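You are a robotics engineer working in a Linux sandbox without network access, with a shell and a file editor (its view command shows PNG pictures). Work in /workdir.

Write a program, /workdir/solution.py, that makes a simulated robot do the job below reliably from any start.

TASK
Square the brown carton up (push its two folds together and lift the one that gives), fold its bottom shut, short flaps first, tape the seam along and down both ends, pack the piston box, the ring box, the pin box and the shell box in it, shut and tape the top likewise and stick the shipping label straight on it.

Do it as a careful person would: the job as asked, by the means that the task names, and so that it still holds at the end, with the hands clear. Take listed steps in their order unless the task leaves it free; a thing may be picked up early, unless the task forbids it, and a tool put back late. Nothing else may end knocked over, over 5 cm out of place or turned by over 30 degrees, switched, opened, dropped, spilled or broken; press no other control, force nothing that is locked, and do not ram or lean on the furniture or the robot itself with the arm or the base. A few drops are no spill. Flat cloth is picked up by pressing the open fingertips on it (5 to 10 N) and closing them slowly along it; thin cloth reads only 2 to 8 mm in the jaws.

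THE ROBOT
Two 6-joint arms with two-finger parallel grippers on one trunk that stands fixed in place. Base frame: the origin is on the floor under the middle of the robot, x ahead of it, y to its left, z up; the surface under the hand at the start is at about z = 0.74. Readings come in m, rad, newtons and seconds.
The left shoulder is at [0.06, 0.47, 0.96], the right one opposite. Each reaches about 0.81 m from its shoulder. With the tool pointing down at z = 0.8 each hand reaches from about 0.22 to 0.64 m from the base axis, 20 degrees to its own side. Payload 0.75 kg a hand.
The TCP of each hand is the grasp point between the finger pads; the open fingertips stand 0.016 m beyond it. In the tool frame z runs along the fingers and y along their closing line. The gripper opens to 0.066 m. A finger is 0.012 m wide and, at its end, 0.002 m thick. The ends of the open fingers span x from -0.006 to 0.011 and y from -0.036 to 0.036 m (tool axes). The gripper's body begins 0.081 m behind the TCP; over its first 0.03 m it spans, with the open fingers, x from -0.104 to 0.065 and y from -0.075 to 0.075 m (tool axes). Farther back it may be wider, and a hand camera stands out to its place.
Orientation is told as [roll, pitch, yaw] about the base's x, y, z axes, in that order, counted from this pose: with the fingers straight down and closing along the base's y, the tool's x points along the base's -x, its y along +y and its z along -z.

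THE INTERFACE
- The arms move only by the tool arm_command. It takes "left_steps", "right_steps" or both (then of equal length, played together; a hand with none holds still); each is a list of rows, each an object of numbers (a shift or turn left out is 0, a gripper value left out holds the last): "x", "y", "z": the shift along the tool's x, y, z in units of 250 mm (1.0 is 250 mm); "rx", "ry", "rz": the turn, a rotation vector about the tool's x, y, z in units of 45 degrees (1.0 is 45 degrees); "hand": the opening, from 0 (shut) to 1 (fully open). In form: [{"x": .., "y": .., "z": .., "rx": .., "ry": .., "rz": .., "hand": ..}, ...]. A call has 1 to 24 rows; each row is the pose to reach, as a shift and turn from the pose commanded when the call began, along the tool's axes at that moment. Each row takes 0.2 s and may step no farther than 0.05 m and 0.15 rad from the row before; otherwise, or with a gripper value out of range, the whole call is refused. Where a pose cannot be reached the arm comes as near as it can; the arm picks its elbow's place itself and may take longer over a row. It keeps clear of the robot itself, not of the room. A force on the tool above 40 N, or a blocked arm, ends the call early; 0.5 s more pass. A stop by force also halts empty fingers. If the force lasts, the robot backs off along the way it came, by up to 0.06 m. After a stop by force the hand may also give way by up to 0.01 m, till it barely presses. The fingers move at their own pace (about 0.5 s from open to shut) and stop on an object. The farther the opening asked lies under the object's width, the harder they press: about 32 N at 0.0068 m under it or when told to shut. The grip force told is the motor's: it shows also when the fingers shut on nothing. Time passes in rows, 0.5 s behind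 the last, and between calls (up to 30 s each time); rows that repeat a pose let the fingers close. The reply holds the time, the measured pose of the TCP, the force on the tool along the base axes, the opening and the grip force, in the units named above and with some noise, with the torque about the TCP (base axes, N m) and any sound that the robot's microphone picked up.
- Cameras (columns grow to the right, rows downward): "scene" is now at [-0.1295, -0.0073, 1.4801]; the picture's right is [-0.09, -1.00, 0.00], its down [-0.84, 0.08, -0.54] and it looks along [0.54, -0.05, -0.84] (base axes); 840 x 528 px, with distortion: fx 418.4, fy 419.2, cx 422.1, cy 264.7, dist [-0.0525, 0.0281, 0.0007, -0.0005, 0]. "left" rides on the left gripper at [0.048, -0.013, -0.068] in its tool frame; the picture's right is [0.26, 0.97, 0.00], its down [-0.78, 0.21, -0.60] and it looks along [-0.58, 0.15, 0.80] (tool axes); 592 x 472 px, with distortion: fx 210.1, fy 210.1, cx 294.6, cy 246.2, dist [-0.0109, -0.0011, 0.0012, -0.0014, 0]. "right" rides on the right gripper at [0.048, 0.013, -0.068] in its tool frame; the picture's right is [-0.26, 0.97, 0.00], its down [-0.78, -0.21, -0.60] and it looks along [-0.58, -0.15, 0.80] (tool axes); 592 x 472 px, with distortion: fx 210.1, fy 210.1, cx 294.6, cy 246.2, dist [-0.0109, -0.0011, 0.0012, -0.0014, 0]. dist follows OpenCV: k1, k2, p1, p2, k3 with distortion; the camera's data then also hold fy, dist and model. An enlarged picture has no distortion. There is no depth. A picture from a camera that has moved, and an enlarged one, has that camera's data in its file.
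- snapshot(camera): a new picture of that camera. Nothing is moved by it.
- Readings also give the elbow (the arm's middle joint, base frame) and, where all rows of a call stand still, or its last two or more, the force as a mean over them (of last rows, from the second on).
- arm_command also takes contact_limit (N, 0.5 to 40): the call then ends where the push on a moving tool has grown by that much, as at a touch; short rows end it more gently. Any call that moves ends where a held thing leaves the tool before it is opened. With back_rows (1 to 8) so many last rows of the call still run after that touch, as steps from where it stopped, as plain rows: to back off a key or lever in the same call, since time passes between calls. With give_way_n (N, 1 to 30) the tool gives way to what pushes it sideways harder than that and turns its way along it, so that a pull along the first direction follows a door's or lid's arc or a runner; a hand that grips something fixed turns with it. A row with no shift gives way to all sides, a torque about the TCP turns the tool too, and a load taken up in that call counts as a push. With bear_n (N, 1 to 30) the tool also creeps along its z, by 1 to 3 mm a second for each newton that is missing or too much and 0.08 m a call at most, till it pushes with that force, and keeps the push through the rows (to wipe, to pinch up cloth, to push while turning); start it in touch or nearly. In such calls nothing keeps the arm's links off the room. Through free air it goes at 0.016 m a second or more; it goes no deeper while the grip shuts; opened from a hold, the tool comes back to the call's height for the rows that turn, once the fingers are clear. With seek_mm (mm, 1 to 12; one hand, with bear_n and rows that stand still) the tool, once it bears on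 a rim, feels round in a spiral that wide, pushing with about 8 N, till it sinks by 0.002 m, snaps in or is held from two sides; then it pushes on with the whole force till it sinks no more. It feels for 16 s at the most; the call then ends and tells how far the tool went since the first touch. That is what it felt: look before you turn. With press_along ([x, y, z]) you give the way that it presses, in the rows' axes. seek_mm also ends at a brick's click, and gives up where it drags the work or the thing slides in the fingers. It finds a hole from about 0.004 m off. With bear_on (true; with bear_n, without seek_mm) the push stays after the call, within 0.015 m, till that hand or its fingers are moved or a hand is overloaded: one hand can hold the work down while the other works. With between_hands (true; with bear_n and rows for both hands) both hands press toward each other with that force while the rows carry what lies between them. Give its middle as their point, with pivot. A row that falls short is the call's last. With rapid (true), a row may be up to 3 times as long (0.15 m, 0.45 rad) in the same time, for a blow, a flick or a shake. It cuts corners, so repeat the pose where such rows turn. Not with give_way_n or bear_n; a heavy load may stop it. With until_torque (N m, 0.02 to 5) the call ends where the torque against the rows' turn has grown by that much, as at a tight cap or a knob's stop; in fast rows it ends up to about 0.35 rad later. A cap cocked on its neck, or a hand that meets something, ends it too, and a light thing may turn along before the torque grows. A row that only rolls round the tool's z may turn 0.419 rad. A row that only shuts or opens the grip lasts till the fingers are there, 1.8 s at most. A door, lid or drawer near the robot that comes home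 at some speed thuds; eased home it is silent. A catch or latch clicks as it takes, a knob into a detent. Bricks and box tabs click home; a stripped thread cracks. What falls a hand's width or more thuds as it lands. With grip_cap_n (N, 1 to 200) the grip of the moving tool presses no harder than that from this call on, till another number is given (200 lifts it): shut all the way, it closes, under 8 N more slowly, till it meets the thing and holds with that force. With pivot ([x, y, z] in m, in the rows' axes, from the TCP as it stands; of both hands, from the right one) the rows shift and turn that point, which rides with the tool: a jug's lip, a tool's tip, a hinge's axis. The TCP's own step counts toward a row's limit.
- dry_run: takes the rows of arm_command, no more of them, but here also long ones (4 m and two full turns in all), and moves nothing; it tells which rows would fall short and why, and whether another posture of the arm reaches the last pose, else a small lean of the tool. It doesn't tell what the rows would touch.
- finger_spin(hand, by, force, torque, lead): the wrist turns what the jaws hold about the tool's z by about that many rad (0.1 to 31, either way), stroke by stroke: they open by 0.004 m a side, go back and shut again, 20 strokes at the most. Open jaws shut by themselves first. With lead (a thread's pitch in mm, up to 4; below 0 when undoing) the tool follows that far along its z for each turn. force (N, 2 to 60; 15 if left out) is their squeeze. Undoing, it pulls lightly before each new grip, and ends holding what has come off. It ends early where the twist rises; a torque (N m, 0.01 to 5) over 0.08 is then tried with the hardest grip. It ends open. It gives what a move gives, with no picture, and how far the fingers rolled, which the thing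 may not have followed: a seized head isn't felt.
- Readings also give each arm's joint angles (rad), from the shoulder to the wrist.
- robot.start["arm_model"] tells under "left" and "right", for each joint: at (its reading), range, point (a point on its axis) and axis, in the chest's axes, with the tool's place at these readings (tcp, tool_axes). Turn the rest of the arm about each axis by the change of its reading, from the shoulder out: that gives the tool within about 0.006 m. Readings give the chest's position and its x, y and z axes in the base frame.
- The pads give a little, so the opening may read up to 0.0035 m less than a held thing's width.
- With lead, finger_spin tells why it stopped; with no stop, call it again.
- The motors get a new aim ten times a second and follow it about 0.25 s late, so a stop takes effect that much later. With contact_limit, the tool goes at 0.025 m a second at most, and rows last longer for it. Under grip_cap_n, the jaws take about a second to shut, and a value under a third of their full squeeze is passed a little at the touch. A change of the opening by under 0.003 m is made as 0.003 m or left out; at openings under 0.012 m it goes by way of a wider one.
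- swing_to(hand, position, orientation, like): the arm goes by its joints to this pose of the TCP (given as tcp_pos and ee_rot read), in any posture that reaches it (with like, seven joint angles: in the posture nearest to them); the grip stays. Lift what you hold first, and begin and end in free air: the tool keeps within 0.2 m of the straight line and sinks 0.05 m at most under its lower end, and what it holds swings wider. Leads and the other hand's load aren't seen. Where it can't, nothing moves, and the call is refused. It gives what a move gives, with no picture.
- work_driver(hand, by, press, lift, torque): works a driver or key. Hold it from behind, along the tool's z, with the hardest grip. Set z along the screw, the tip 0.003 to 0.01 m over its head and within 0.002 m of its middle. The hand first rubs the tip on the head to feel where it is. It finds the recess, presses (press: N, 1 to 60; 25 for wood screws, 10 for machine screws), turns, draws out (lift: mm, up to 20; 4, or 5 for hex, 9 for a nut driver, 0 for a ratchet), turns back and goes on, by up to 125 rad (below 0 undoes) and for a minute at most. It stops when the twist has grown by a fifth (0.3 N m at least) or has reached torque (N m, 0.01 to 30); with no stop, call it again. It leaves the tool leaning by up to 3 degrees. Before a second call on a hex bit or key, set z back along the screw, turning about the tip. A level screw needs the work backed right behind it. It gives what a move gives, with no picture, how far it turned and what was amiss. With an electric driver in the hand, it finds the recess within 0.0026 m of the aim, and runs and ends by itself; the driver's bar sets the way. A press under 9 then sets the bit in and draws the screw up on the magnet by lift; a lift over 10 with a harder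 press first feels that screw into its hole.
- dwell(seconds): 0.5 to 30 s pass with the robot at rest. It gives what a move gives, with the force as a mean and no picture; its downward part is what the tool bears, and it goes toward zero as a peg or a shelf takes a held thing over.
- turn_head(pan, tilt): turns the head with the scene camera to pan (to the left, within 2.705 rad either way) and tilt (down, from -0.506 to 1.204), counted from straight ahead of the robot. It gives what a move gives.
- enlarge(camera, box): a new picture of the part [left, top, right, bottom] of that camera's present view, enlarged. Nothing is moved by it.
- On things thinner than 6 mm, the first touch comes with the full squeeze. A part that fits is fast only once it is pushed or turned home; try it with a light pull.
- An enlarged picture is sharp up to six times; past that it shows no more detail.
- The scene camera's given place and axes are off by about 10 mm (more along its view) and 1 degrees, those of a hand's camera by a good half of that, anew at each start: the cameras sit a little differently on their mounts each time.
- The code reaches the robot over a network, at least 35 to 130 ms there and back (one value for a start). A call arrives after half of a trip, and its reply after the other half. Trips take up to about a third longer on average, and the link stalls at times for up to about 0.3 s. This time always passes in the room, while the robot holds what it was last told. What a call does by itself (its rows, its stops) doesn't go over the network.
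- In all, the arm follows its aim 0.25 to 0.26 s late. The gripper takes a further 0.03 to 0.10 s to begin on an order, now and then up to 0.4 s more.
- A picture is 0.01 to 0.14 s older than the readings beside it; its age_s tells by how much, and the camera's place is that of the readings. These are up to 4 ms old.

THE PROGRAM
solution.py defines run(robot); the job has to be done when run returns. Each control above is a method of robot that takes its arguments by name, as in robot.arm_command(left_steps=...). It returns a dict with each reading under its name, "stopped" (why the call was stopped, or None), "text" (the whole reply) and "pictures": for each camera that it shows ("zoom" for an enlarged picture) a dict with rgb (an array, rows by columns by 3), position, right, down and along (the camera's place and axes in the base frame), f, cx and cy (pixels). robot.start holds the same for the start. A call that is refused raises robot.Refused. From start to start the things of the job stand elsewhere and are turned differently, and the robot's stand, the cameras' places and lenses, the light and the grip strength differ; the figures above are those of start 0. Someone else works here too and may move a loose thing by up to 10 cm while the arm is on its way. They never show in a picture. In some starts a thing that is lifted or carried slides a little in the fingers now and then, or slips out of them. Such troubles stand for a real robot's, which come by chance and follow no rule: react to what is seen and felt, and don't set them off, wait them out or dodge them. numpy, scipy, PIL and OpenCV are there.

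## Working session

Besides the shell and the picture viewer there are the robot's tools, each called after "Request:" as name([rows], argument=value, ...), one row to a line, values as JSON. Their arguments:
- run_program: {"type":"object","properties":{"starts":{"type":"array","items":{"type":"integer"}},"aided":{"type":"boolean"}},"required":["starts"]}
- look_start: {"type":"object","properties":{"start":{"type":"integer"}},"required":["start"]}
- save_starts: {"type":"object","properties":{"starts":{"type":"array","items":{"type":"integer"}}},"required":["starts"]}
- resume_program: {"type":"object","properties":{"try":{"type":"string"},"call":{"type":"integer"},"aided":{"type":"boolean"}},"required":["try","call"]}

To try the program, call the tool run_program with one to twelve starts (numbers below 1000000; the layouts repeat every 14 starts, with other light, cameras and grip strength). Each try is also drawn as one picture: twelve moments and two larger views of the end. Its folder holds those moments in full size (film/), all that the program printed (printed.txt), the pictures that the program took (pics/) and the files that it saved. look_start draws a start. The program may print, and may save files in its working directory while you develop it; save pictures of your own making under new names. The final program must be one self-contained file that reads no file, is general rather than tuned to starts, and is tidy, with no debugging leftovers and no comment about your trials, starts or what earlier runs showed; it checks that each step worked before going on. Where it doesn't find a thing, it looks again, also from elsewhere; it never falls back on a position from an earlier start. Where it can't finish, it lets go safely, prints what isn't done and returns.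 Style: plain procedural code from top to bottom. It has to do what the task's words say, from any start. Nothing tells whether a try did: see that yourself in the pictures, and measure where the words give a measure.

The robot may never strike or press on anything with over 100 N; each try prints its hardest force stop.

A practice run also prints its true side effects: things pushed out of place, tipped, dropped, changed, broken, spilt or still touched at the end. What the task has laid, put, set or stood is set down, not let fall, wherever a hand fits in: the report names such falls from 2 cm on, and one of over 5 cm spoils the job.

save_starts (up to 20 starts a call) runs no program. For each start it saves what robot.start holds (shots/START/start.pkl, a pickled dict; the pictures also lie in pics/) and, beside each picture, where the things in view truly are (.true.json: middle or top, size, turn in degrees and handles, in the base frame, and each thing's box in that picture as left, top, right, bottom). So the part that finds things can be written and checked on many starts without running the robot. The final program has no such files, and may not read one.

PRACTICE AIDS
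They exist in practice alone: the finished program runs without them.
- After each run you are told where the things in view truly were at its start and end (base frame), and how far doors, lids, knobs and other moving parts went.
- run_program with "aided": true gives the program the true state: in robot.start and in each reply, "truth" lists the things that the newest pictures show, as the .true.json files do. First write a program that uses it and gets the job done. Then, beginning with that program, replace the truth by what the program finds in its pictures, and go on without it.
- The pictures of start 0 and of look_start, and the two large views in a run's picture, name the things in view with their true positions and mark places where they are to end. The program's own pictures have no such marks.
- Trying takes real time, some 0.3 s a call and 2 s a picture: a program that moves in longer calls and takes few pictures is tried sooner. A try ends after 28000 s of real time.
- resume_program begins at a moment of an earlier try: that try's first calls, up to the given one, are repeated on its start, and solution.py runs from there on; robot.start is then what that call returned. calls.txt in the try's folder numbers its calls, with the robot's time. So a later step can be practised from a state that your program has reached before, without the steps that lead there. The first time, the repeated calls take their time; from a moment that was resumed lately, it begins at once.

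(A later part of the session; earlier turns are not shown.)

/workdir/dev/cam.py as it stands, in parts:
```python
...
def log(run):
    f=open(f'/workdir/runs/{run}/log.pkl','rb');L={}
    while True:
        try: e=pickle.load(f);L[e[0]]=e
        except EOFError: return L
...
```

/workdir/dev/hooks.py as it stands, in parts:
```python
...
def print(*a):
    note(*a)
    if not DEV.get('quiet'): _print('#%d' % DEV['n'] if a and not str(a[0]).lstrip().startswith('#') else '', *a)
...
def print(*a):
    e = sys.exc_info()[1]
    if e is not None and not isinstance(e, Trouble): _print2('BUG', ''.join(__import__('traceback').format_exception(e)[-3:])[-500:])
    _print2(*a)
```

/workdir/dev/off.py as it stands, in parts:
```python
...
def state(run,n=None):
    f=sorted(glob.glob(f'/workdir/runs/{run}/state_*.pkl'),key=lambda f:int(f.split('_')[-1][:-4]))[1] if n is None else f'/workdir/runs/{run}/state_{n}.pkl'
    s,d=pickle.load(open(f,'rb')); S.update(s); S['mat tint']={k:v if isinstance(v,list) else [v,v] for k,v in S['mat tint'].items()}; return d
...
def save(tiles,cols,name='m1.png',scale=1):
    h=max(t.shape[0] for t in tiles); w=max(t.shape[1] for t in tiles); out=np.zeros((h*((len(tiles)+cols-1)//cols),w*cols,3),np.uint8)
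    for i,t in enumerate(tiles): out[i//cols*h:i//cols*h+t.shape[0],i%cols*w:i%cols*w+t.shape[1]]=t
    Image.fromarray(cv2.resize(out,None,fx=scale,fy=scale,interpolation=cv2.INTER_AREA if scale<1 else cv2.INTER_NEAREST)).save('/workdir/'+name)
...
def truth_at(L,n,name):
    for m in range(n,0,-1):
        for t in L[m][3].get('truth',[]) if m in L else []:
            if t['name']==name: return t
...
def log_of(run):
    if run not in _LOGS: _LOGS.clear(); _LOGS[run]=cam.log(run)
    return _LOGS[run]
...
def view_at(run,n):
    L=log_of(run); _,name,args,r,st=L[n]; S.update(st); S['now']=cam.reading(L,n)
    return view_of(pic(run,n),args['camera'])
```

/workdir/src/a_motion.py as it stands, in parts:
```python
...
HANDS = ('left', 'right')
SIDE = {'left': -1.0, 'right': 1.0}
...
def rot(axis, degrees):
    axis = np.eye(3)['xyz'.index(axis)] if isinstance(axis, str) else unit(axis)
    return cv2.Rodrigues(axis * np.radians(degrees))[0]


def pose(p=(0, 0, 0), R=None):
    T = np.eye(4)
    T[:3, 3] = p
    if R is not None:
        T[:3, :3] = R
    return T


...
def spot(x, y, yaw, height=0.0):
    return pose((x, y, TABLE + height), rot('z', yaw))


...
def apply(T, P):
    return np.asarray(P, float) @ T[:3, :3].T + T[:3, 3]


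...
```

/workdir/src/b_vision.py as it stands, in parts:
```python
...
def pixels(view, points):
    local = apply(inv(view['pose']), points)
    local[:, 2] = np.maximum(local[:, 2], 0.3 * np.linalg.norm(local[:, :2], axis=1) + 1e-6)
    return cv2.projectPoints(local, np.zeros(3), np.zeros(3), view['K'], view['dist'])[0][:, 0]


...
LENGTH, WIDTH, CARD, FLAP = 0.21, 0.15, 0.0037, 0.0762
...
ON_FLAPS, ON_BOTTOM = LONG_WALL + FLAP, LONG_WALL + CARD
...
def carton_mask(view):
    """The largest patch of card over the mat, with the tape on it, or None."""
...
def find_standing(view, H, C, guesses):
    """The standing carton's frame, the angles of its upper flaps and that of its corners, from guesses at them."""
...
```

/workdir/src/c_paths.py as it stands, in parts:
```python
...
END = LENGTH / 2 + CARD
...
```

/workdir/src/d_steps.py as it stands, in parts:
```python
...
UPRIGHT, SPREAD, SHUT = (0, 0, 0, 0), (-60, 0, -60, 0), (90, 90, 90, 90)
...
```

```bash
cd /workdir && cat src/g_label.py src/h_run.py; cat dev/hooks.py dev/e0.py
```

```text
# ---------------------------------------------------------------- the label

LABEL_JAWS, LAYING_TILT, LABEL_DROOP = 0.028, 25, 38


def label_hold(tilt, skew, roll):
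    """The tool in the label's frame: one finger over its overhanging end and one under it."""
    R = rot('y', tilt) @ rot('z', skew) @ axes((1, 0, 0), y=(0, 0, 1)) @ rot('z', roll)
    return tip_at(vec(BITE - LABEL_SIZE[0] / 2, 0, 0), R)


def drawing_path(L, tilt, skew, roll):
    """Over the feeder to look, down before it, in to the label's end, and back and up with it."""
    R = rot('z', skew) @ label_hold(55, 0, roll)[:3, :3]
    return [L @ tip_at(vec(-0.015, 0, 0) - 0.115 * R[:, 2], R)] + [
        L @ shifted(label_hold(tilt, skew, roll), (x, 0, z))
        for x, z in ((-0.04, 0.002), (0, 0.002), (-0.015, 0.012), (-0.035, 0.05), (-0.07, 0.15))]


def label_place(C, skew):
    """Where the label belongs: along the top flap that leaves the hand more room, with its x toward the left hand."""
    return C @ pose((0, -0.033 if skew < 0 else 0.033, ON_BOTTOM + CARD), rot('z', 180))


def laying_path(place, hold, droop=LABEL_DROOP):
    """The hanging end of the label touches down first; the hand then sinks and draws back so that it lies flat."""
    drop = -label_thirds(np.eye(4), droop, FROM_JAWS)[-1][2, 3]
    return [place @ shifted(hold, (0.1 - np.sqrt(0.1 ** 2 - min(z, drop) ** 2), 0, z))
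            for z in (0.14, drop + 0.018, *np.linspace(drop - 0.003, 0.012, 5))]


def smoother(place, x, z, roll):
    """The left fingertips over the label's middle line."""
    return place @ tip_at(vec(x, 0, z + 0.003), rot('y', 40) @ rot('z', roll) @ DOWN)


def take_label():
    """Pinch the end of the label that stands out of the feeder and draw it off."""
    C, L = slide(S['packing']), see_label()
    solids = obstacles('feeder') + [feeder_solids(L)[0], standing_solid(C, ON_BOTTOM)]
    options = itertools.product((12, 17, 22), (0, -20, 20, -35, 35, -45, -55, 45), ROLLS)
    tilt, skew, roll = choose(options, lambda option: min(
        margin('right', drawing_path(L, *option), LABEL_JAWS, solids) / 0.4,
        margin('right', laying_path(label_place(C, option[1]), label_hold(LAYING_TILT, *option[1:])), 0, solids) / 0.25))
    goto({'right': drawing_path(L, tilt, skew, roll)}, {'right': LABEL_JAWS})
    now = find_label(look('right'))
    if now is not None and moved(now, L, 0.02, 8):
        raise Trouble('the label is no longer where it was')
    path = drawing_path(L if now is None else now, tilt, skew, roll)
    advance({'right': path[1]}, 0.08)
    advance({'right': shifted(path[2], settle('right', path[1]))}, 0.04)
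    settle('right', path[2])
    squeeze({'right': 0})
    S['label skew'], S['label hold'] = skew, label_hold(LAYING_TILT, skew, roll)
    advance({'right': path[3:]}, 0.05)


def dab(place, spots, roll):
    """Press the label down at each of these spots along it, and keep pressing at the last."""
    for x in spots:
        advance({'left': [raised(measured('left'), 0.008), smoother(place, x, 0.01, roll), smoother(place, x, 0.002, roll),
                          pushing('left', smoother(place, x, 0, roll), vec(0, 0, -5))]}, 0.05)


def lay_label():
    """See how the label hangs in the jaws, lay it on the carton and press it down while the jaws let go."""
    if S['label hold'] is None:
        take_label()
    place, hold = label_place(see_standing(), S['label skew']), S['label hold']
    roll = choose(ROLLS, lambda roll: margin('left', [smoother(place, x, 0, roll) for x in (0.05, -0.05)], 0))
    goto({'right': laying_path(place, hold)})
    check_standing()
    advance({'right': laying_path(place, hold)[1]}, 0.06)
    L = measured('right') @ inv(hold)
    seen = fit_label(look_closely(look(), L[:3, 3], 0.11), L, LABEL_DROOP)
    if seen is None:
        S['label hold'] = None
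        raise Trouble('the label is not in the hand')
    hold = inv(seen[0]) @ measured('right')
    path = laying_path(place, hold, seen[1])
    advance({'right': path[1]}, 0.03)
    shift = settle('right', path[1])
    advance({'right': [shifted(T, shift) for T in path[2:]]}, 0.03)
    goto({'left': [smoother(place, x, z, roll) for x, z in ((0.048, 0.06), (0.048, 0), (-0.048, 0))]}, {'left': 0})
    dab(place, (0.048, 0.029, 0.01), roll)
    squeeze({'right': 0.012})
    S['label hold'] = None
    move({'right': [place @ shifted(hold, (x, 0, z)) for x, z in ((-0.012, 0.012), (-0.035, 0.014), (-0.07, 0.06))]}, 0.03)
    park('right')
    dab(place, (-0.01, -0.029, -0.048), roll)
    advance({'left': smoother(place, -0.048, 0.06, roll)}, 0.06)
    park()


def check_label():
    place = label_place(see_standing(), S['label skew'])
    seen = fit_label(look_closely(look(), place[:3, 3], 0.11), place, 0)
    if seen is None or moved(seen[0], place, 0.02, 5) or abs(seen[1]) > 6:
        raise Trouble('the label does not lie flat and straight on the carton')


# ---------------------------------------------------------------- the job

STEPS = [('find the carton', calibrate), ('make room', clear_bench), ('square the carton up', square_up),
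         ('stand it on its top', stand_up), ('shut and tape the bottom', shut_and_tape),
         ('put the tape gun down', tidy_gun), ('turn the carton over', turn_over), ('open its top', spread_long_flaps),
         *[('pack the ' + name, pack_box, name) for name in BOXES],
         ('shut and tape the top', shut_and_tape), ('put the tape gun back', tidy_gun),
         ('stick the label on', lay_label), ('check the label', check_label)]


def let_go():
    """Put back what the hands hold; what cannot be put back is lowered until it rests."""
    try:
        persist(withdraw)
    except Trouble:
        pass
    hand = S['held'][0] if S['held'] else 'right'
    if S['held'] or S['label hold'] is not None:
        T = measured(hand)
        move({hand: raised(T, TABLE + 0.02 - T[2, 3])}, 0.025, contact_limit=12)
        squeeze({hand: OPEN})
        S['held'] = None
        withdraw()


def run(robot):
    steps = list(STEPS)
    try:
        wake(robot)
        while steps:
            persist(*steps[0][1:])
            steps.pop(0)
        print('The carton is packed, taped and labelled.')
    except Trouble:
        print('Not done: %s.' % ', '.join(step[0] for step in steps))
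        try:
            let_go()
        except MISHAPS as trouble:
            print('Letting go: %s' % trouble)


# ======== development hooks
import pickle, os, sys, time
np.set_printoptions(precision=3, suppress=True, linewidth=200)
DEV = {'n': 0, 'truth': {}, 'seen': [], 'pics': 0}
KNOWN = {'clock', 'chest position', 'chest axes', 'head pan, tilt'} | {h + '_' + k for h in HANDS for k in ('tcp_pos', 'ee_rot', 'wrist_force', 'wrist_torque', 'opening', 'grasp_force', 'joint angles', 'elbow')}
_call = call
def call(name, **args):
    r = _call(name, **args); DEV['n'] += 1
    if 'truth' in r:
        DEV['seen'] = [t['name'] for t in r['truth']]; DEV['truth'].update({t['name']: t for t in r['truth']})
    with open('log.pkl', 'ab') as f:
        pickle.dump((DEV['n'], name, args, {k: v for k, v in r.items() if k != 'pictures'}, {k: S[k] for k in ('aim', 'q', 'offset', 'mount', 'load')}), f)
    who = next((f.name for f in __import__('traceback').extract_stack()[-2::-1] if f.name not in ('play', 'move', 'swing', 'goto', 'squeeze', 'advance', 'park', 'call')), '')
    if r.get('stopped'): (note if who == 'fold_short_flaps' and 'held thing' in r['stopped'] else print)('  #%d %s STOPPED: %s' % (DEV['n'], who, r['stopped'][:90]))
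    extra = [l for l in r['text'].split('\n') if l.split(':')[0] not in KNOWN and 'allow a turn' not in l and l != 'taken' and 'of its own' not in l and not l.startswith('stop') and 'mean force' not in l]
    if extra: (note if who == 'roll' and 'heard' in extra[0] else print)('  #%d %s: %s' % (DEV['n'], who, ' | '.join(extra)[:230]))
    return r
def mark(tag=''):
    keep = {k: ({a: b for a, b in v.items() if a != 'pictures'} if k == 'now' else v) for k, v in S.items() if k != 'robot'}
    pickle.dump((keep, DEV), open('state_%d.pkl' % DEV['n'], 'wb')); print('MARK', DEV['n'], tag, 't=%.0f' % S['now']['clock'])
def resume(robot, run, n):
    s, d = pickle.load(open('/workdir/runs/%s/state_%d.pkl' % (run, n), 'rb')); S['adrift']=set(); S.update(s); DEV.update(d); S['robot'] = robot
    if 'clock' in robot.start: S['now'] = robot.start
def show(*hands, tag=''):
    for hand in hands or HANDS:
        M = measured(hand); A = S['aim'][hand]; r = S['now']
        print('#%d %s %s' % (DEV['n'], tag, hand[0]), M[:3, 3], 'lag', np.round((A[:3, 3] - M[:3, 3]) * 1000).astype(int), np.round(np.degrees(M[:3, :3] @ turn_between(M, A))).astype(int), 'F', np.round(r[hand + '_wrist_force']).astype(int), 'o %.1f' % (r[hand + '_opening'] * 1000), 'BRANCH' if np.abs(joints(hand) - S['q'][hand]).max() > 0.5 else '')
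def angles(tag=''):
    out = ['%s=%.0f' % (''.join(w[0] for w in n.split()[2:]), DEV['truth'][n]['now']) for n in DEV['seen'] if abs(DEV['truth'][n].get('now', 0)) > 1.5]
    c = DEV['truth'].get('brown carton', {})
    print('#%d %s' % (DEV['n'], tag), ' '.join(sorted(out)), c.get('centre'), c.get('yaw'), c.get('tilt'))
def snap(point=None, radius=0.2, tag=''):
    look() if point is None else look_closely(S.get('head') or look(), np.array(point, float), radius); angles(tag)
def xyz(T): return '(%.3f %.3f %.0f)'%(T[0,3],T[1,3],heading(T[:3,0]))
from scipy.optimize import least_squares
def carton_true():
    t = DEV['truth']['brown carton']; return t
def true_gun(prior):
    t = DEV['truth']['red tape gun']
    def res(v):
        G = prior @ nudge(v); y = np.radians(t['yaw'])
        return np.r_[(G[:3, 3] - t['handles'][0]) / 3e-4, (apply(G, (0.0934, 0.017, 0)) - t['centre']) / 3e-4,
                     (np.degrees(np.arccos(G[2, 2])) - t.get('tilt', 0)) / 0.3, (G[1, 0] * np.cos(y) - G[0, 0] * np.sin(y)) / 0.004, v[3:] / 0.1]
    return prior @ nudge(least_squares(res, np.zeros(6)).x)
def gun_report(tag=''):
    if 'red tape gun' not in DEV['seen']: return print('#%d %s (gun unseen)' % (DEV['n'], tag))
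    B = gun_in_hand(); G = true_gun(B); g = inv(S['carton']) @ G; b = inv(S['carton']) @ B; h = inv(G) @ measured('right'); t = DEV['truth'].get('brown carton', {})
    print('#%d %s roller' % (DEV['n'], tag), np.round(apply(g, ROLLER) * 1000).astype(int), 'believed', np.round(apply(b, ROLLER) * 1000).astype(int), 'phi %.0f side %.0f twist %.0f droop %.0f' % (np.degrees(np.arctan2(g[2, 0], g[0, 0])) % 360, np.degrees(np.arcsin(g[1, 0])), np.degrees(np.arcsin(g[1, 1])), np.degrees(np.arctan2(h[0, 2], -h[2, 2]))), t.get('centre'), t.get('yaw'))
def boxes():
    for n in BOXES:
        t = DEV['truth'].get(n)
        if t: print('   ', n, np.round(apply(inv(S['carton']), t['centre']) * 1000).astype(int), 'yaw %.0f tilt %s' % (wrap(t['yaw'] - heading(S['carton'][:3, 0]), 180), t.get('tilt')), '' if n in DEV['seen'] else '(old)')
def mark(tag=''):
    keep = {k: ({a: b for a, b in v.items() if a != 'pictures'} if k == 'now' else v) for k, v in S.items() if k != 'robot'}
    if keep.get('held'): keep['held'] = (keep['held'][0], keep['held'][1].__name__, *keep['held'][2:])
    pickle.dump((keep, DEV), open('state_%d.pkl' % DEV['n'], 'wb')); note('MARK', DEV['n'], tag, 't=%.0f' % S['now']['clock'])
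def note(*a):
    with open('notes.txt', 'a') as f: _print(*a, file=f)
_print = print
def print(*a):
    note(*a)
    if not DEV.get('quiet'): _print('#%d' % DEV['n'] if a and not str(a[0]).lstrip().startswith('#') else '', *a)
def quietly(f, *a):
    DEV['quiet'] = True
    try: f(*a)
    finally: DEV['quiet'] = False
def resume(robot, run, n):
    s, d = pickle.load(open('/workdir/runs/%s/state_%d.pkl' % (run, n), 'rb')); S['alarms'] = 0; S.update(s); DEV.update(d); S['robot'] = robot
    if S.get('held'): S['held'] = (S['held'][0], globals()[S['held'][1]], *S['held'][2:])
    if 'clock' in robot.start: S['now'] = robot.start
def go_on(run, n, first, last=99):
    """make run() continue a try at step `first`"""
    global wake
    wake = lambda robot: resume(robot, run, n)
    STEPS[:] = STEPS[first:last]
_persist = persist
ALL = [s[1:] for s in STEPS]
def persist(step, *args):
    top = any(s[1] is step for s in STEPS)
    if top: mark(step.__name__ + ' ' + ' '.join(map(str, args)))
    r = _persist(step, *args)
    if top and step.__name__ in ('square_up', 'stand_up', 'shut_and_tape', 'turn_over', 'spread_long_flaps') and DEV['truth']: quietly(angles, '=')
    if top and step.__name__ == 'clear_bench': note('plan', xyz(S['opening']), xyz(S['packing']), xyz(S['taping']))
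    if top and args == ('shell box',) and DEV['truth']: quietly(boxes)
    return r
_roll = roll
def roll(C, leg, speed=0.04):
    h = _roll(C, leg, speed)
    if len(leg) > 3 and DEV['truth']: quietly(gun_report, 'leg')
    return h
def go_at(run, n, at, first, last=99, **changes):
    """like go_on, but at call `at`, with the state kept at call n"""
    global wake
    def wake(robot):
        resume(robot, run, n); DEV['n'] = at; S.update(changes); halted()
        for hand in HANDS: anchor(hand)
    STEPS[:] = STEPS[first:last]
_print2 = print
def print(*a):
    e = sys.exc_info()[1]
    if e is not None and not isinstance(e, Trouble): _print2('BUG', ''.join(__import__('traceback').format_exception(e)[-3:])[-500:])
    _print2(*a)
```

```bash
cd /workdir && cat dev/tails.py | head -50; python3 dev/tails.py runs/074_start* 2>&1 | tail -30; ls runs/074_start116
```

```text
"""lengths of the tape's tails, from the hands' pictures"""
exec(open('/workdir/dev/off.py').read())
_cv=carton_view
for run in sys.argv[1:]:
    state(run); L=log_of(run); out=[]
    for n in sorted(L):
        if n<150 or n+1 not in L: continue
        if L[n][1]=='snapshot' and L[n][2]['camera']=='left' and L[n+1][1]=='snapshot' and L[n+1][2]['camera']=='right':
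            t=truth_at(L,n,'brown carton'); H=ON_FLAPS if t['centre'][2]>0.83 else ON_BOTTOM
            zs=[m for m in range(n-8,n) if L[m][1]=='enlarge']; v=view_at(run,zs[-2]); carton_view=lambda view:(view,carton_mask(view))
            r=find_standing(v,H,spot(0.36,-0.15,-46),[SHUT]); 
            if r is None: out.append('?'); continue
            Cc=r[0] if r[0][:2,0]@(0.4,-1)>0 else r[0]@pose(R=rot('z',180))
            v=view_at(run,zs[-1]); ys=np.arange(-0.05,0.05,0.001); offs=[]
            for x in (-0.085,0.085):
                p=pixels(v,apply(Cc,[(x,y,H+CARD) for y in ys])).round().astype(int); p=np.clip(p,0,np.subtract(v['mat'].shape[::-1],1)); offs.append(ys[v['orange'][p[:,1],p[:,0]]].mean()*1000)
            tails=[]
            for k,hand in enumerate(HANDS):
                v=view_at(run,n+k); zz=np.arange(0.004,0.09,0.001); best=[]
                for y in (-0.008,0,0.008):
                    p=pixels(v,apply(Cc,[(SIDE[hand]*END,y+offs[k]/1000,H+CARD-z) for z in zz])).round().astype(int); o=v['orange'][p[:,1],p[:,0]]
                    gap=np.nonzero(np.convolve(~o,np.ones(4),'valid')[6:]==4)[0]; best.append(zz[gap[0]+6]*1000 if len(gap) else 90)
                tails.append(np.median(best))
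            out.append('%s near %.0f far %.0f off %.0f,%.0f'%('B' if H==ON_FLAPS else 'T',*tails,*offs))
    print(run,' | '.join(out),flush=True)
Traceback (most recent call last):
  File "/workdir/dev/tails.py", line 5, in <module>
    state(run); L=log_of(run); out=[]
    ~~~~~^^^^^
  File "<string>", line 8, in state
IndexError: list index out of range
calls.txt
film
film.png
log.pkl
notes.txt
pics
printed.txt
solution.py
state_137.pkl
state_165.pkl
state_183.pkl
state_273.pkl
state_275.pkl
state_307.pkl
state_320.pkl
state_350.pkl
state_4.pkl
state_453.pkl
state_491.pkl
state_518.pkl
state_611.pkl
state_613.pkl
state_661.pkl
state_70.pkl
```

```bash
cd /workdir && cat runs/074_start116/notes.txt | tail -40; cat dev/off.py | head -70; cat dev/track.py dev/lg.py
```

```text
#242 leg roller [ 65  -9 190] believed [ 64  -5 189] phi 270 side -1 twist 3 droop 51 [0.305, -0.218, 0.866] -48.0
  #244 roll: heard: rip, rip, rip, rip
  #245 roll: heard: rip
#245 leg roller [-99  -3 193] believed [-104    0  190] phi 305 side -1 twist -1 droop 51 [0.308, -0.215, 0.866] -48.0
  #246 roll: heard: rip
  #247 roll: heard: rip
#247 leg roller [-118   -9  164] believed [-102    0  184] phi 324 side -3 twist -9 droop 47 [0.309, -0.215, 0.866] -48.0
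  #250 roll: heard: snap
#273 = bbf=90 bw=93 fbf=90 ftf=2 lbf=94 lw=87 rbf=93 rw=87 [0.308, -0.216, 0.866] -48.0 90
MARK 273 tidy_gun  t=506
MARK 275 turn_over  t=506
#307 =  [0.455, 0.018, 0.792] -92.0 90
MARK 307 spread_long_flaps  t=558
#320 =  [0.453, 0.021, 0.792] -91.0 90
MARK 320 pack_box piston box t=585
MARK 350 pack_box ring box t=630
pack box: the carton was moved
MARK 453 pack_box pin box t=774
pack box: the pin box is no longer where it was
MARK 491 pack_box shell box t=824
    piston box [  2 -40  29] yaw 90 tilt 0 
    ring box [40 34 17] yaw -0 tilt 0 
    pin box [-30   5  19] yaw 1 tilt 0 
    shell box [-24  48  21] yaw 1 tilt 7 
MARK 518 shut_and_tape  t=862
  #526 fold_short_flaps STOPPED: stopped in row 2 (right hand): the held thing left the tool; the commanded pose is now the
  #579 roll: heard: rip, rip, rip
  #580 roll: heard: rip
#580 leg roller [ 59  -6 116] believed [ 62  -6 114] phi 269 side -1 twist -1 droop 52 [0.426, -0.117, 0.792] -52.0
  #582 roll: heard: rip, rip, rip, rip
#583 leg roller [-106   -4  117] believed [-103    0  117] phi 303 side -1 twist -1 droop 51 [0.426, -0.117, 0.792] -52.0
  #584 roll: heard: rip
  #585 roll: heard: snap, rip, snap, rip
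#585 leg roller [-118   -9   89] believed [-98  -1 113] phi 323 side -3 twist -7 droop 48 [0.426, -0.117, 0.792] -52.0
  #586 roll: heard: snap
#611 = btf=90 bw=93 ftf=90 ltf=94 lw=87 rtf=94 rw=87 [0.426, -0.117, 0.792] -52.0 90
MARK 611 tidy_gun  t=1068
MARK 613 lay_label  t=1068
MARK 661 check_label  t=1155
The carton is packed, taped and labelled.
import sys,glob,time,pickle,os; sys.path.insert(0,'/workdir/dev')
import cam
from PIL import Image
for f in sorted(glob.glob('/workdir/src/*.py')): exec(compile(open(f).read(),f,'exec'))
np.set_printoptions(precision=3, suppress=True, linewidth=200)
S['mat tint']={}
def state(run,n=None):
    f=sorted(glob.glob(f'/workdir/runs/{run}/state_*.pkl'),key=lambda f:int(f.split('_')[-1][:-4]))[1] if n is None else f'/workdir/runs/{run}/state_{n}.pkl'
    s,d=pickle.load(open(f,'rb')); S.update(s); S['mat tint']={k:v if isinstance(v,list) else [v,v] for k,v in S['mat tint'].items()}; return d
def pics(run,kind): return sorted(glob.glob(f'/workdir/runs/{run}/pics/*_{kind}.png'),key=lambda f:int(os.path.basename(f).split('_')[0]))
def view_of(f,camera='scene'):
    p=cam.load(f); v=digest(p,camera); v['rgb']=p['rgb']; return v
def overlay(v,parts,col=(255,0,255),im=None):
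    im=v['rgb'].copy() if im is None else im
    for part in parts: cv2.polylines(im,[cv2.convexHull(np.clip(pixels(v,part),-5000,5000).round().astype(np.int32))],True,col,1)
    return im
def classes(v):
    im=np.full(v['rgb'].shape,128,np.uint8)
    for k,c in dict(mat=(60,110,100),dark=(0,0,0),white=(255,255,255),brown=(170,120,70),orange=(255,128,0),yellow=(255,255,0),red=(255,0,0),blue=(0,0,255),green=(0,255,0)).items(): im[v[k]]=c
    return im
def save(tiles,cols,name='m1.png',scale=1):
    h=max(t.shape[0] for t in tiles); w=max(t.shape[1] for t in tiles); out=np.zeros((h*((len(tiles)+cols-1)//cols),w*cols,3),np.uint8)
    for i,t in enumerate(tiles): out[i//cols*h:i//cols*h+t.shape[0],i%cols*w:i%cols*w+t.shape[1]]=t
    Image.fromarray(cv2.resize(out,None,fx=scale,fy=scale,interpolation=cv2.INTER_AREA if scale<1 else cv2.INTER_NEAREST)).save('/workdir/'+name)
def pic_at(run,n):
    """the picture file that call n took"""
    L=cam.log(run); kind=lambda e:'zoom' if e[1]=='enlarge' else e[2]['camera'] if e[1]=='snapshot' else None
    k=kind(L[n]); lines=open(f'/workdir/runs/{run}/calls.txt').read().split('\n'); first=min(L)
    if k=='zoom': return pics(run,'zoom')[sum(1 for m in L if m<n and L[m][1]=='enlarge')]
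    pose0=None
    for f in pics(run,k):
        p=cam.load(f)
    return None
def zooms(run):
    L=cam.log(run); return dict(zip([n for n in sorted(L) if L[n][1]=='enlarge'],pics(run,'zoom')))
def truth_at(L,n,name):
    for m in range(n,0,-1):
        for t in L[m][3].get('truth',[]) if m in L else []:
            if t['name']==name: return t
_LOGS={}
def log_of(run):
    if run not in _LOGS: _LOGS.clear(); _LOGS[run]=cam.log(run)
    return _LOGS[run]
def pic(run,n):
    L=log_of(run); calls=[m for m in sorted(L) if L[m][1] in ('snapshot','enlarge')]
    return [f for f in pics(run,'*') if not os.path.basename(f).startswith('000')][-len(calls):][calls.index(n)]
def view_at(run,n):
    L=log_of(run); _,name,args,r,st=L[n]; S.update(st); S['now']=cam.reading(L,n)
    return view_of(pic(run,n),args['camera'])
import sys; sys.path.insert(0,'/workdir/dev')
import cam
L=cam.log(sys.argv[1]); name=sys.argv[2]; last=None
for n in range(int(sys.argv[3]),int(sys.argv[4])):
    t=[t for t in L[n][3].get('truth',[]) if t['name']==name] if n in L else []
    if t and (t[0]['centre'],t[0]['yaw'])!=last: print(n,t[0]['centre'],t[0]['yaw'],t[0].get('tilt'),end='; '); last=(t[0]['centre'],t[0]['yaw'])
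print()
#!/usr/bin/env python3
"""lg.py run first last : tip positions, lag and force per call"""
exec(open('/workdir/dev/off.py').read())
L=cam.log(sys.argv[1])
for n in range(int(sys.argv[2]),int(sys.argv[3])+1):
    if n not in L or 'clock' not in L[n][3]: continue
    _,name,args,r,st=L[n]; S.update(st); S['now']=r
    out=[]
    for h in HANDS:
        if h+'_steps' in args or len(sys.argv)>4:
            M=measured(h); out.append('%s tip %s lag %s F %s o%.0f'%(h[0],np.round((apply(M,(0,0,TIP))-(0,0,TABLE))*1000).astype(int),np.round((S['aim'][h][:3,3]-M[:3,3])*1000).astype(int),np.round(r[h+'_wrist_force']).astype(int),r[h+'_opening']*1000))
    print(n,' | '.join(out),'STOP' if r.get('stopped') else '')
```

```bash
cd /workdir && (cd runs && python3 ../dev/tails.py 074_start*) 2>&1 | tail -30; python3 dev/track.py 074_start116 "brown carton" 350 453; python3 dev/track.py 074_start116 "ring box" 350 453; sed -n 345,455p runs/074_start116/calls.txt | cut -c1-70 | awk '{printf "%s; ", $0}' | cut -c1-3500
```

```text
074_start112 B near 60 far 63 off -1,-1 | T near 90 far 90 off 0,-1
074_start113 B near 62 far 66 off -1,-1 | T near 90 far 90 off 0,-1
074_start114 B near 62 far 64 off -0,-1 | T near 90 far 90 off 0,-1
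074_start115 B near 63 far 61 off -0,-1 | T near 90 far 90 off 0,-0
074_start116 B near 61 far 61 off -0,-1 | T near 90 far 90 off 0,-1
074_start117 B near 61 far 64 off 0,-1 | T near 90 far 90 off 0,0
074_start118 B near 60 far 64 off -1,-1 | T near 90 far 90 off 0,-0
074_start119 B near 62 far 64 off -0,-1 | T near 90 far 90 off 0,-1
074_start120 B near 61 far 62 off -0,-1 | T near 90 far 90 off 0,-1
074_start123 B near 64 far 64 off -0,-1 | T near 90 far 90 off 0,-0
074_start124 B near 61 far 61 off -0,-1 | T near 90 far 90 off 0,-1
074_start125 B near 61 far 65 off 0,-1 | T near 90 far 90 off 0,-1
350 [0.453, 0.021, 0.792] -91.0 90; 385 [0.453, 0.022, 0.792] -91.0 90; 386 [0.462, 0.02, 0.792] -92.0 83; 387 [0.46, 0.02, 0.792] -92.0 85; 389 [0.445, 0.023, 0.792] -89.0 90; 
350 [0.627, 0.119, 0.75] -127.0 0; 388 [0.627, 0.12, 0.75] -127.0 0; 389 [0.597, 0.143, 0.982] -128.0 13; 390 [0.536, 0.309, 1.156] 70.0 79; 391 [0.359, 0.308, 0.981] -69.0 1; 392 [0.392, 0.321, 0.81] -69.0 1; 393 [0.394, 0.32, 0.771] -69.0 1; 394 [0.393, 0.319, 0.77] -70.0 1; 395 [0.392, 0.319, 0.75] -70.0 1; 396 [0.392, 0.318, 0.75] -70.0 0; 412 [0.393, 0.318, 0.75] -70.0 0; 413 [0.382, 0.313, 0.977] -70.0 0; 414 [0.382, 0.313, 0.978] -70.0 0; 416 [0.379, 0.311, 1.043] -70.0 1; 417 [0.383, 0.315, 0.981] -70.0 0; 418 [0.393, 0.317, 0.811] -70.0 0; 419 [0.394, 0.318, 0.77] -70.0 0; 420 [0.391, 0.318, 0.769] -70.0 0; 421 [0.392, 0.318, 0.751] -70.0 1; 422 [0.391, 0.318, 0.75] -70.0 0; 438 [0.392, 0.319, 0.75] -70.0 0; 439 [0.382, 0.316, 0.978] -70.0 0; 442 [0.4, -0.009, 0.982] -93.0 30; 443 [0.406, -0.018, 0.828] -89.0 10; 444 [0.406, -0.019, 0.789] -89.0 11; 445 [0.405, -0.018, 0.788] -89.0 11; 446 [0.408, -0.016, 0.787] -89.0 10; 447 [0.404, -0.018, 0.785] -89.0 10; 448 [0.404, -0.018, 0.763] -89.0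 10; 449 [0.404, -0.02, 0.757] -89.0 0; 450 [0.403, -0.018, 0.757] -90.0 0; 
345 621.4 s arm_command; 346 623.0 s arm_command; 347 625.5 s arm_command; 348 625.6 s snapshot; 349 626.9 s arm_command; 350 629.5 s arm_command; 351 629.6 s snapshot; 352 629.8 s enlarge; 353 630.5 s snapshot; 354 631.9 s turn_head; 355 632.0 s snapshot; 356 633.4 s turn_head; 357 634.7 s turn_head; 358 634.8 s snapshot; 359 636.2 s turn_head; 360 638.1 s arm_command; 361 638.1 s snapshot; 362 638.3 s enlarge; 363 640.5 s arm_command; 364 640.5 s snapshot; 365 642.0 s turn_head; 366 642.0 s snapshot; 367 643.5 s turn_head; 368 644.8 s turn_head; 369 644.9 s snapshot; 370 646.3 s turn_head; 371 648.1 s arm_command; 372 648.2 s snapshot; 373 648.3 s enlarge; 374 650.4 s arm_command; 375 656.1 s arm_command; 376 660.6 s arm_command; 377 662.2 s arm_command; 378 662.3 s snapshot; 379 663.3 s arm_command; 380 663.4 s snapshot; 381 664.3 s arm_command; 382 664.4 s snapshot; 383 665.2 s arm_command; 384 666.0 s arm_command; 385 666.9 s arm_command; 386 670.2 s arm_command; 387 671.2 s arm_command; 388 672.8 s arm_command; 389 675.6 s arm_command; 390 681.1 s arm_command; 391 686.3 s arm_command; 392 689.5 s arm_command; 393 692.0 s arm_command; 394 692.9 s arm_command; 395 694.6 s arm_command; 396 696.2 s arm_command; 397 698.2 s arm_command; 398 699.8 s arm_command; 399 701.8 s arm_command; 400 701.9 s snapshot; 401 702.1 s enlarge; 402 707.1 s arm_command; 403 708.8 s arm_command; 404 708.8 s snapshot; 405 709.9 s arm_command; 406 710.0 s snapshot; 407 710.9 s arm_command; 408 711.0 s snapshot; 409 711.8 s arm_command; 410 714.5 s arm_command; 411 715.3 s arm_command; 412 716.9 s arm_command; 413 719.7 s arm_command; 414 719.8 s snapshot; 415 720.0 s enlarge; 416 722.1 s arm_command; 417 723.1 s arm_command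; 418 726.2 s arm_command; 419 728.4 s arm_command; 420 729.2 s arm_command; 421 731.1 s arm_command; 422 732.7 s arm_command; 423 734.7 s arm_command; 424 737.5 s arm_command; 425 737.6 s snapshot; 426 737.8 s enlarge; 427 738.5 s snapshot; 428 738.7 s enlarge; 429 741.2 s arm_command; 430 742.9 s arm_command; 431 743.0 s snapshot; 432 744.0 s arm_command; 433 744.1 s snapshot; 434 745.0 s arm_command; 435 745.1 s snapshot; 436 746.0 s arm_command; 437 748.6 s arm_command; 438 750.2 s arm_command; 439 753.0 s arm_command; 440 753.1 s snapshot; 441 753.3 s enlarge; 442 756.2 s arm_command; 443 759.0 s arm_command; 444 761.6 s arm_command; 445 762.5 s arm_command; 446 763.2 s arm_command; 447 764.1 s arm_command; 448 766.1 s arm_command; 449 767.5 s arm_command; 450 769.9 s arm_command; 451 770.0 s snapshot; 452 771.5 s arm_command; 453 774.3 s arm_command; 454 774.4 s snapshot; 455 774.6 s enlarge; 
```

```bash
cd /workdir && for r in runs/074_start* runs/070_start*; do echo -n "$(basename $r): "; grep 'roll: heard' $r/notes.txt | sed 's/.*#\([0-9]*\) roll: heard: //; s/rip/r/g; s/snap/S/g; s/, //g' | tr '\n' ' '; echo; done
```

```text
074_start112: rrr r rrrr r r r S rrr r rrrr r r S 
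074_start113: rrr r rrrr r r S rSrSr rr rrrr r r S 
074_start114: rr rr rrrr r r r S rr r rrrr r r S 
074_start115: rr rr rrrr r r r S rrr rr rrrr r SrSr S 
074_start116: rr rr rrrr r r r S rrr r rrrr r SrSr S 
074_start117: rr rr rrrr r r r S rSrSr rr rrrr r r S 
074_start118: rr r rrrr r r S rr r rrrr r r S 
074_start119: rrr rr rrrr r r S rSrSrr rr rrrr rSr Sr S 
074_start120: rr rr rrrr r r S rr rr rrrr r rr S 
074_start123: rr r rrrr r r S rSrSrr r rrrr rSr Sr S 
074_start124: rrr r rrrr r r S rrr rr rrrr r r S 
074_start125: rrr rr rrrr r rr S rSrSrr r rrrr r r S 
070_start100: rrr r rrrr r r S rSrr r rrr r r r S 
070_start101: rr r rrrr r r S rr rr rrrr r S 
070_start102: rr r rrrr r r r S rr r rrrr r r S 
070_start103: rr rr rrrr r r r S rSrSr rr rrrr r r S 
070_start104: rrr r rrrr r r S rr r rrrr rSr Sr S 
070_start105: rrr r rrrr r r S rr rr rrrr r r S 
070_start106: rr rr rrrr r r S rSrSrr rr rrrr S rSrSrr r rrrr S rSrSrr r rrrr r rr 
070_start107: rrr r rrrr r r S rr r rrrr r S 
070_start108: rrr rr rrrr r S rr r rrrr r S 
070_start109: rrr r rrrr r r r S rrr r rrr r r SrSr r S 
070_start110: rrr r rrrr r S rrr r rrrr r r S 
070_start111: rrr r rrrr r r S 
```

```bash
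cd /workdir && cat runs/074_start116/printed.txt | tail -30; python3 - <<'E'
import pickle,sys
sys.path.insert(0,'/workdir/dev')
import cam
L=cam.log('074_start116')
n=max(L)
for m in range(n,n-6,-1):
    if 'truth' in L[m][3]:
        for t in L[m][3]['truth']: print({k:v for k,v in t.items() if k not in('box',)})
        break
E
```

```text
#415 pack box: the carton was moved
#462 pack box: the pin box is no longer where it was
#665 The carton is packed, taped and labelled.
{'name': 'brown carton', 'centre': [0.451, 0.017, 0.792], 'size': [0.21, 0.101, 0.004], 'yaw': -92.0, 'tilt': 90, 'foot_top_z': [0.742, 0.843]}
{'name': 'brown carton inside', 'top': [0.374, 0.02, 0.748], 'size': [0.198, 0.138], 'yaw': -92.0}
{'name': 'shipping label', 'centre': [0.404, 0.014, 0.845], 'size': [0.076, 0.114, 0.0], 'yaw': -2.0, 'tilt': 0, 'foot_top_z': [0.844, 0.846]}
```

```bash
cd /workdir && cat > dev/ends.py <<'E'
"""rectified pictures of both end walls after taping"""
exec(open('/workdir/dev/off.py').read())
tiles=[]
for run in sys.argv[1:]:
    state(run); L=log_of(run)
    for n in sorted(L):
        if n<150 or n+1 not in L: continue
        if L[n][1]=='snapshot' and L[n][2]['camera']=='left' and L[n+1][1]=='snapshot' and L[n+1][2]['camera']=='right':
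            t=truth_at(L,n,'brown carton'); H=ON_FLAPS if t['centre'][2]>0.83 else ON_BOTTOM
            if H==ON_FLAPS: continue
            zs=[m for m in range(n-8,n) if L[m][1]=='enlarge']; v=view_at(run,zs[-2]); carton_view=lambda view:(view,carton_mask(view))
            r=find_standing(v,H,spot(0.36,-0.15,-46),[SHUT])
            Cc=r[0] if r[0][:2,0]@(0.4,-1)>0 else r[0]@pose(R=rot('z',180))
            for k,hand in enumerate(HANDS):
                v=view_at(run,n+k)
                yy,zz=np.meshgrid(np.arange(-0.04,0.04,0.0005),np.arange(-0.004,0.112,0.0005))
                p=pixels(v,apply(Cc,np.c_[np.full(yy.size,SIDE[hand]*END),yy.ravel(),H+CARD-zz.ravel()])).reshape(*yy.shape,2).astype(np.float32)
                im=cv2.remap(v['rgb'],p[...,0],p[...,1],cv2.INTER_LINEAR).astype(float); im=np.clip(im*200/np.percentile(im[...,0],90),0,255).astype(np.uint8)
                for d in range(0,110,20): im[8+2*d,:10]=255
                cv2.putText(im,run[-3:]+('N','F')[k],(90,20),0,0.5,(255,255,255),1)
                tiles.append(im)
save(tiles,8)
E
python3 dev/ends.py 074_start11[2-9] 074_start12[0345]
```

```text
Traceback (most recent call last):
  File "/workdir/dev/ends.py", line 5, in <module>
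    state(run); L=log_of(run)
                  ~~~~~~^^^^^
  File "<string>", line 42, in log_of
  File "/workdir/dev/cam.py", line 35, in log
    f=open(f'/workdir/runs/{run}/log.pkl','rb');L={}
FileNotFoundError: [Errno 2] No such file or directory: '/workdir/runs/074_start11[2-9]/log.pkl'
```

```bash
cd /workdir/runs && python3 ../dev/ends.py 074_start*
```

```text
(no output)
```

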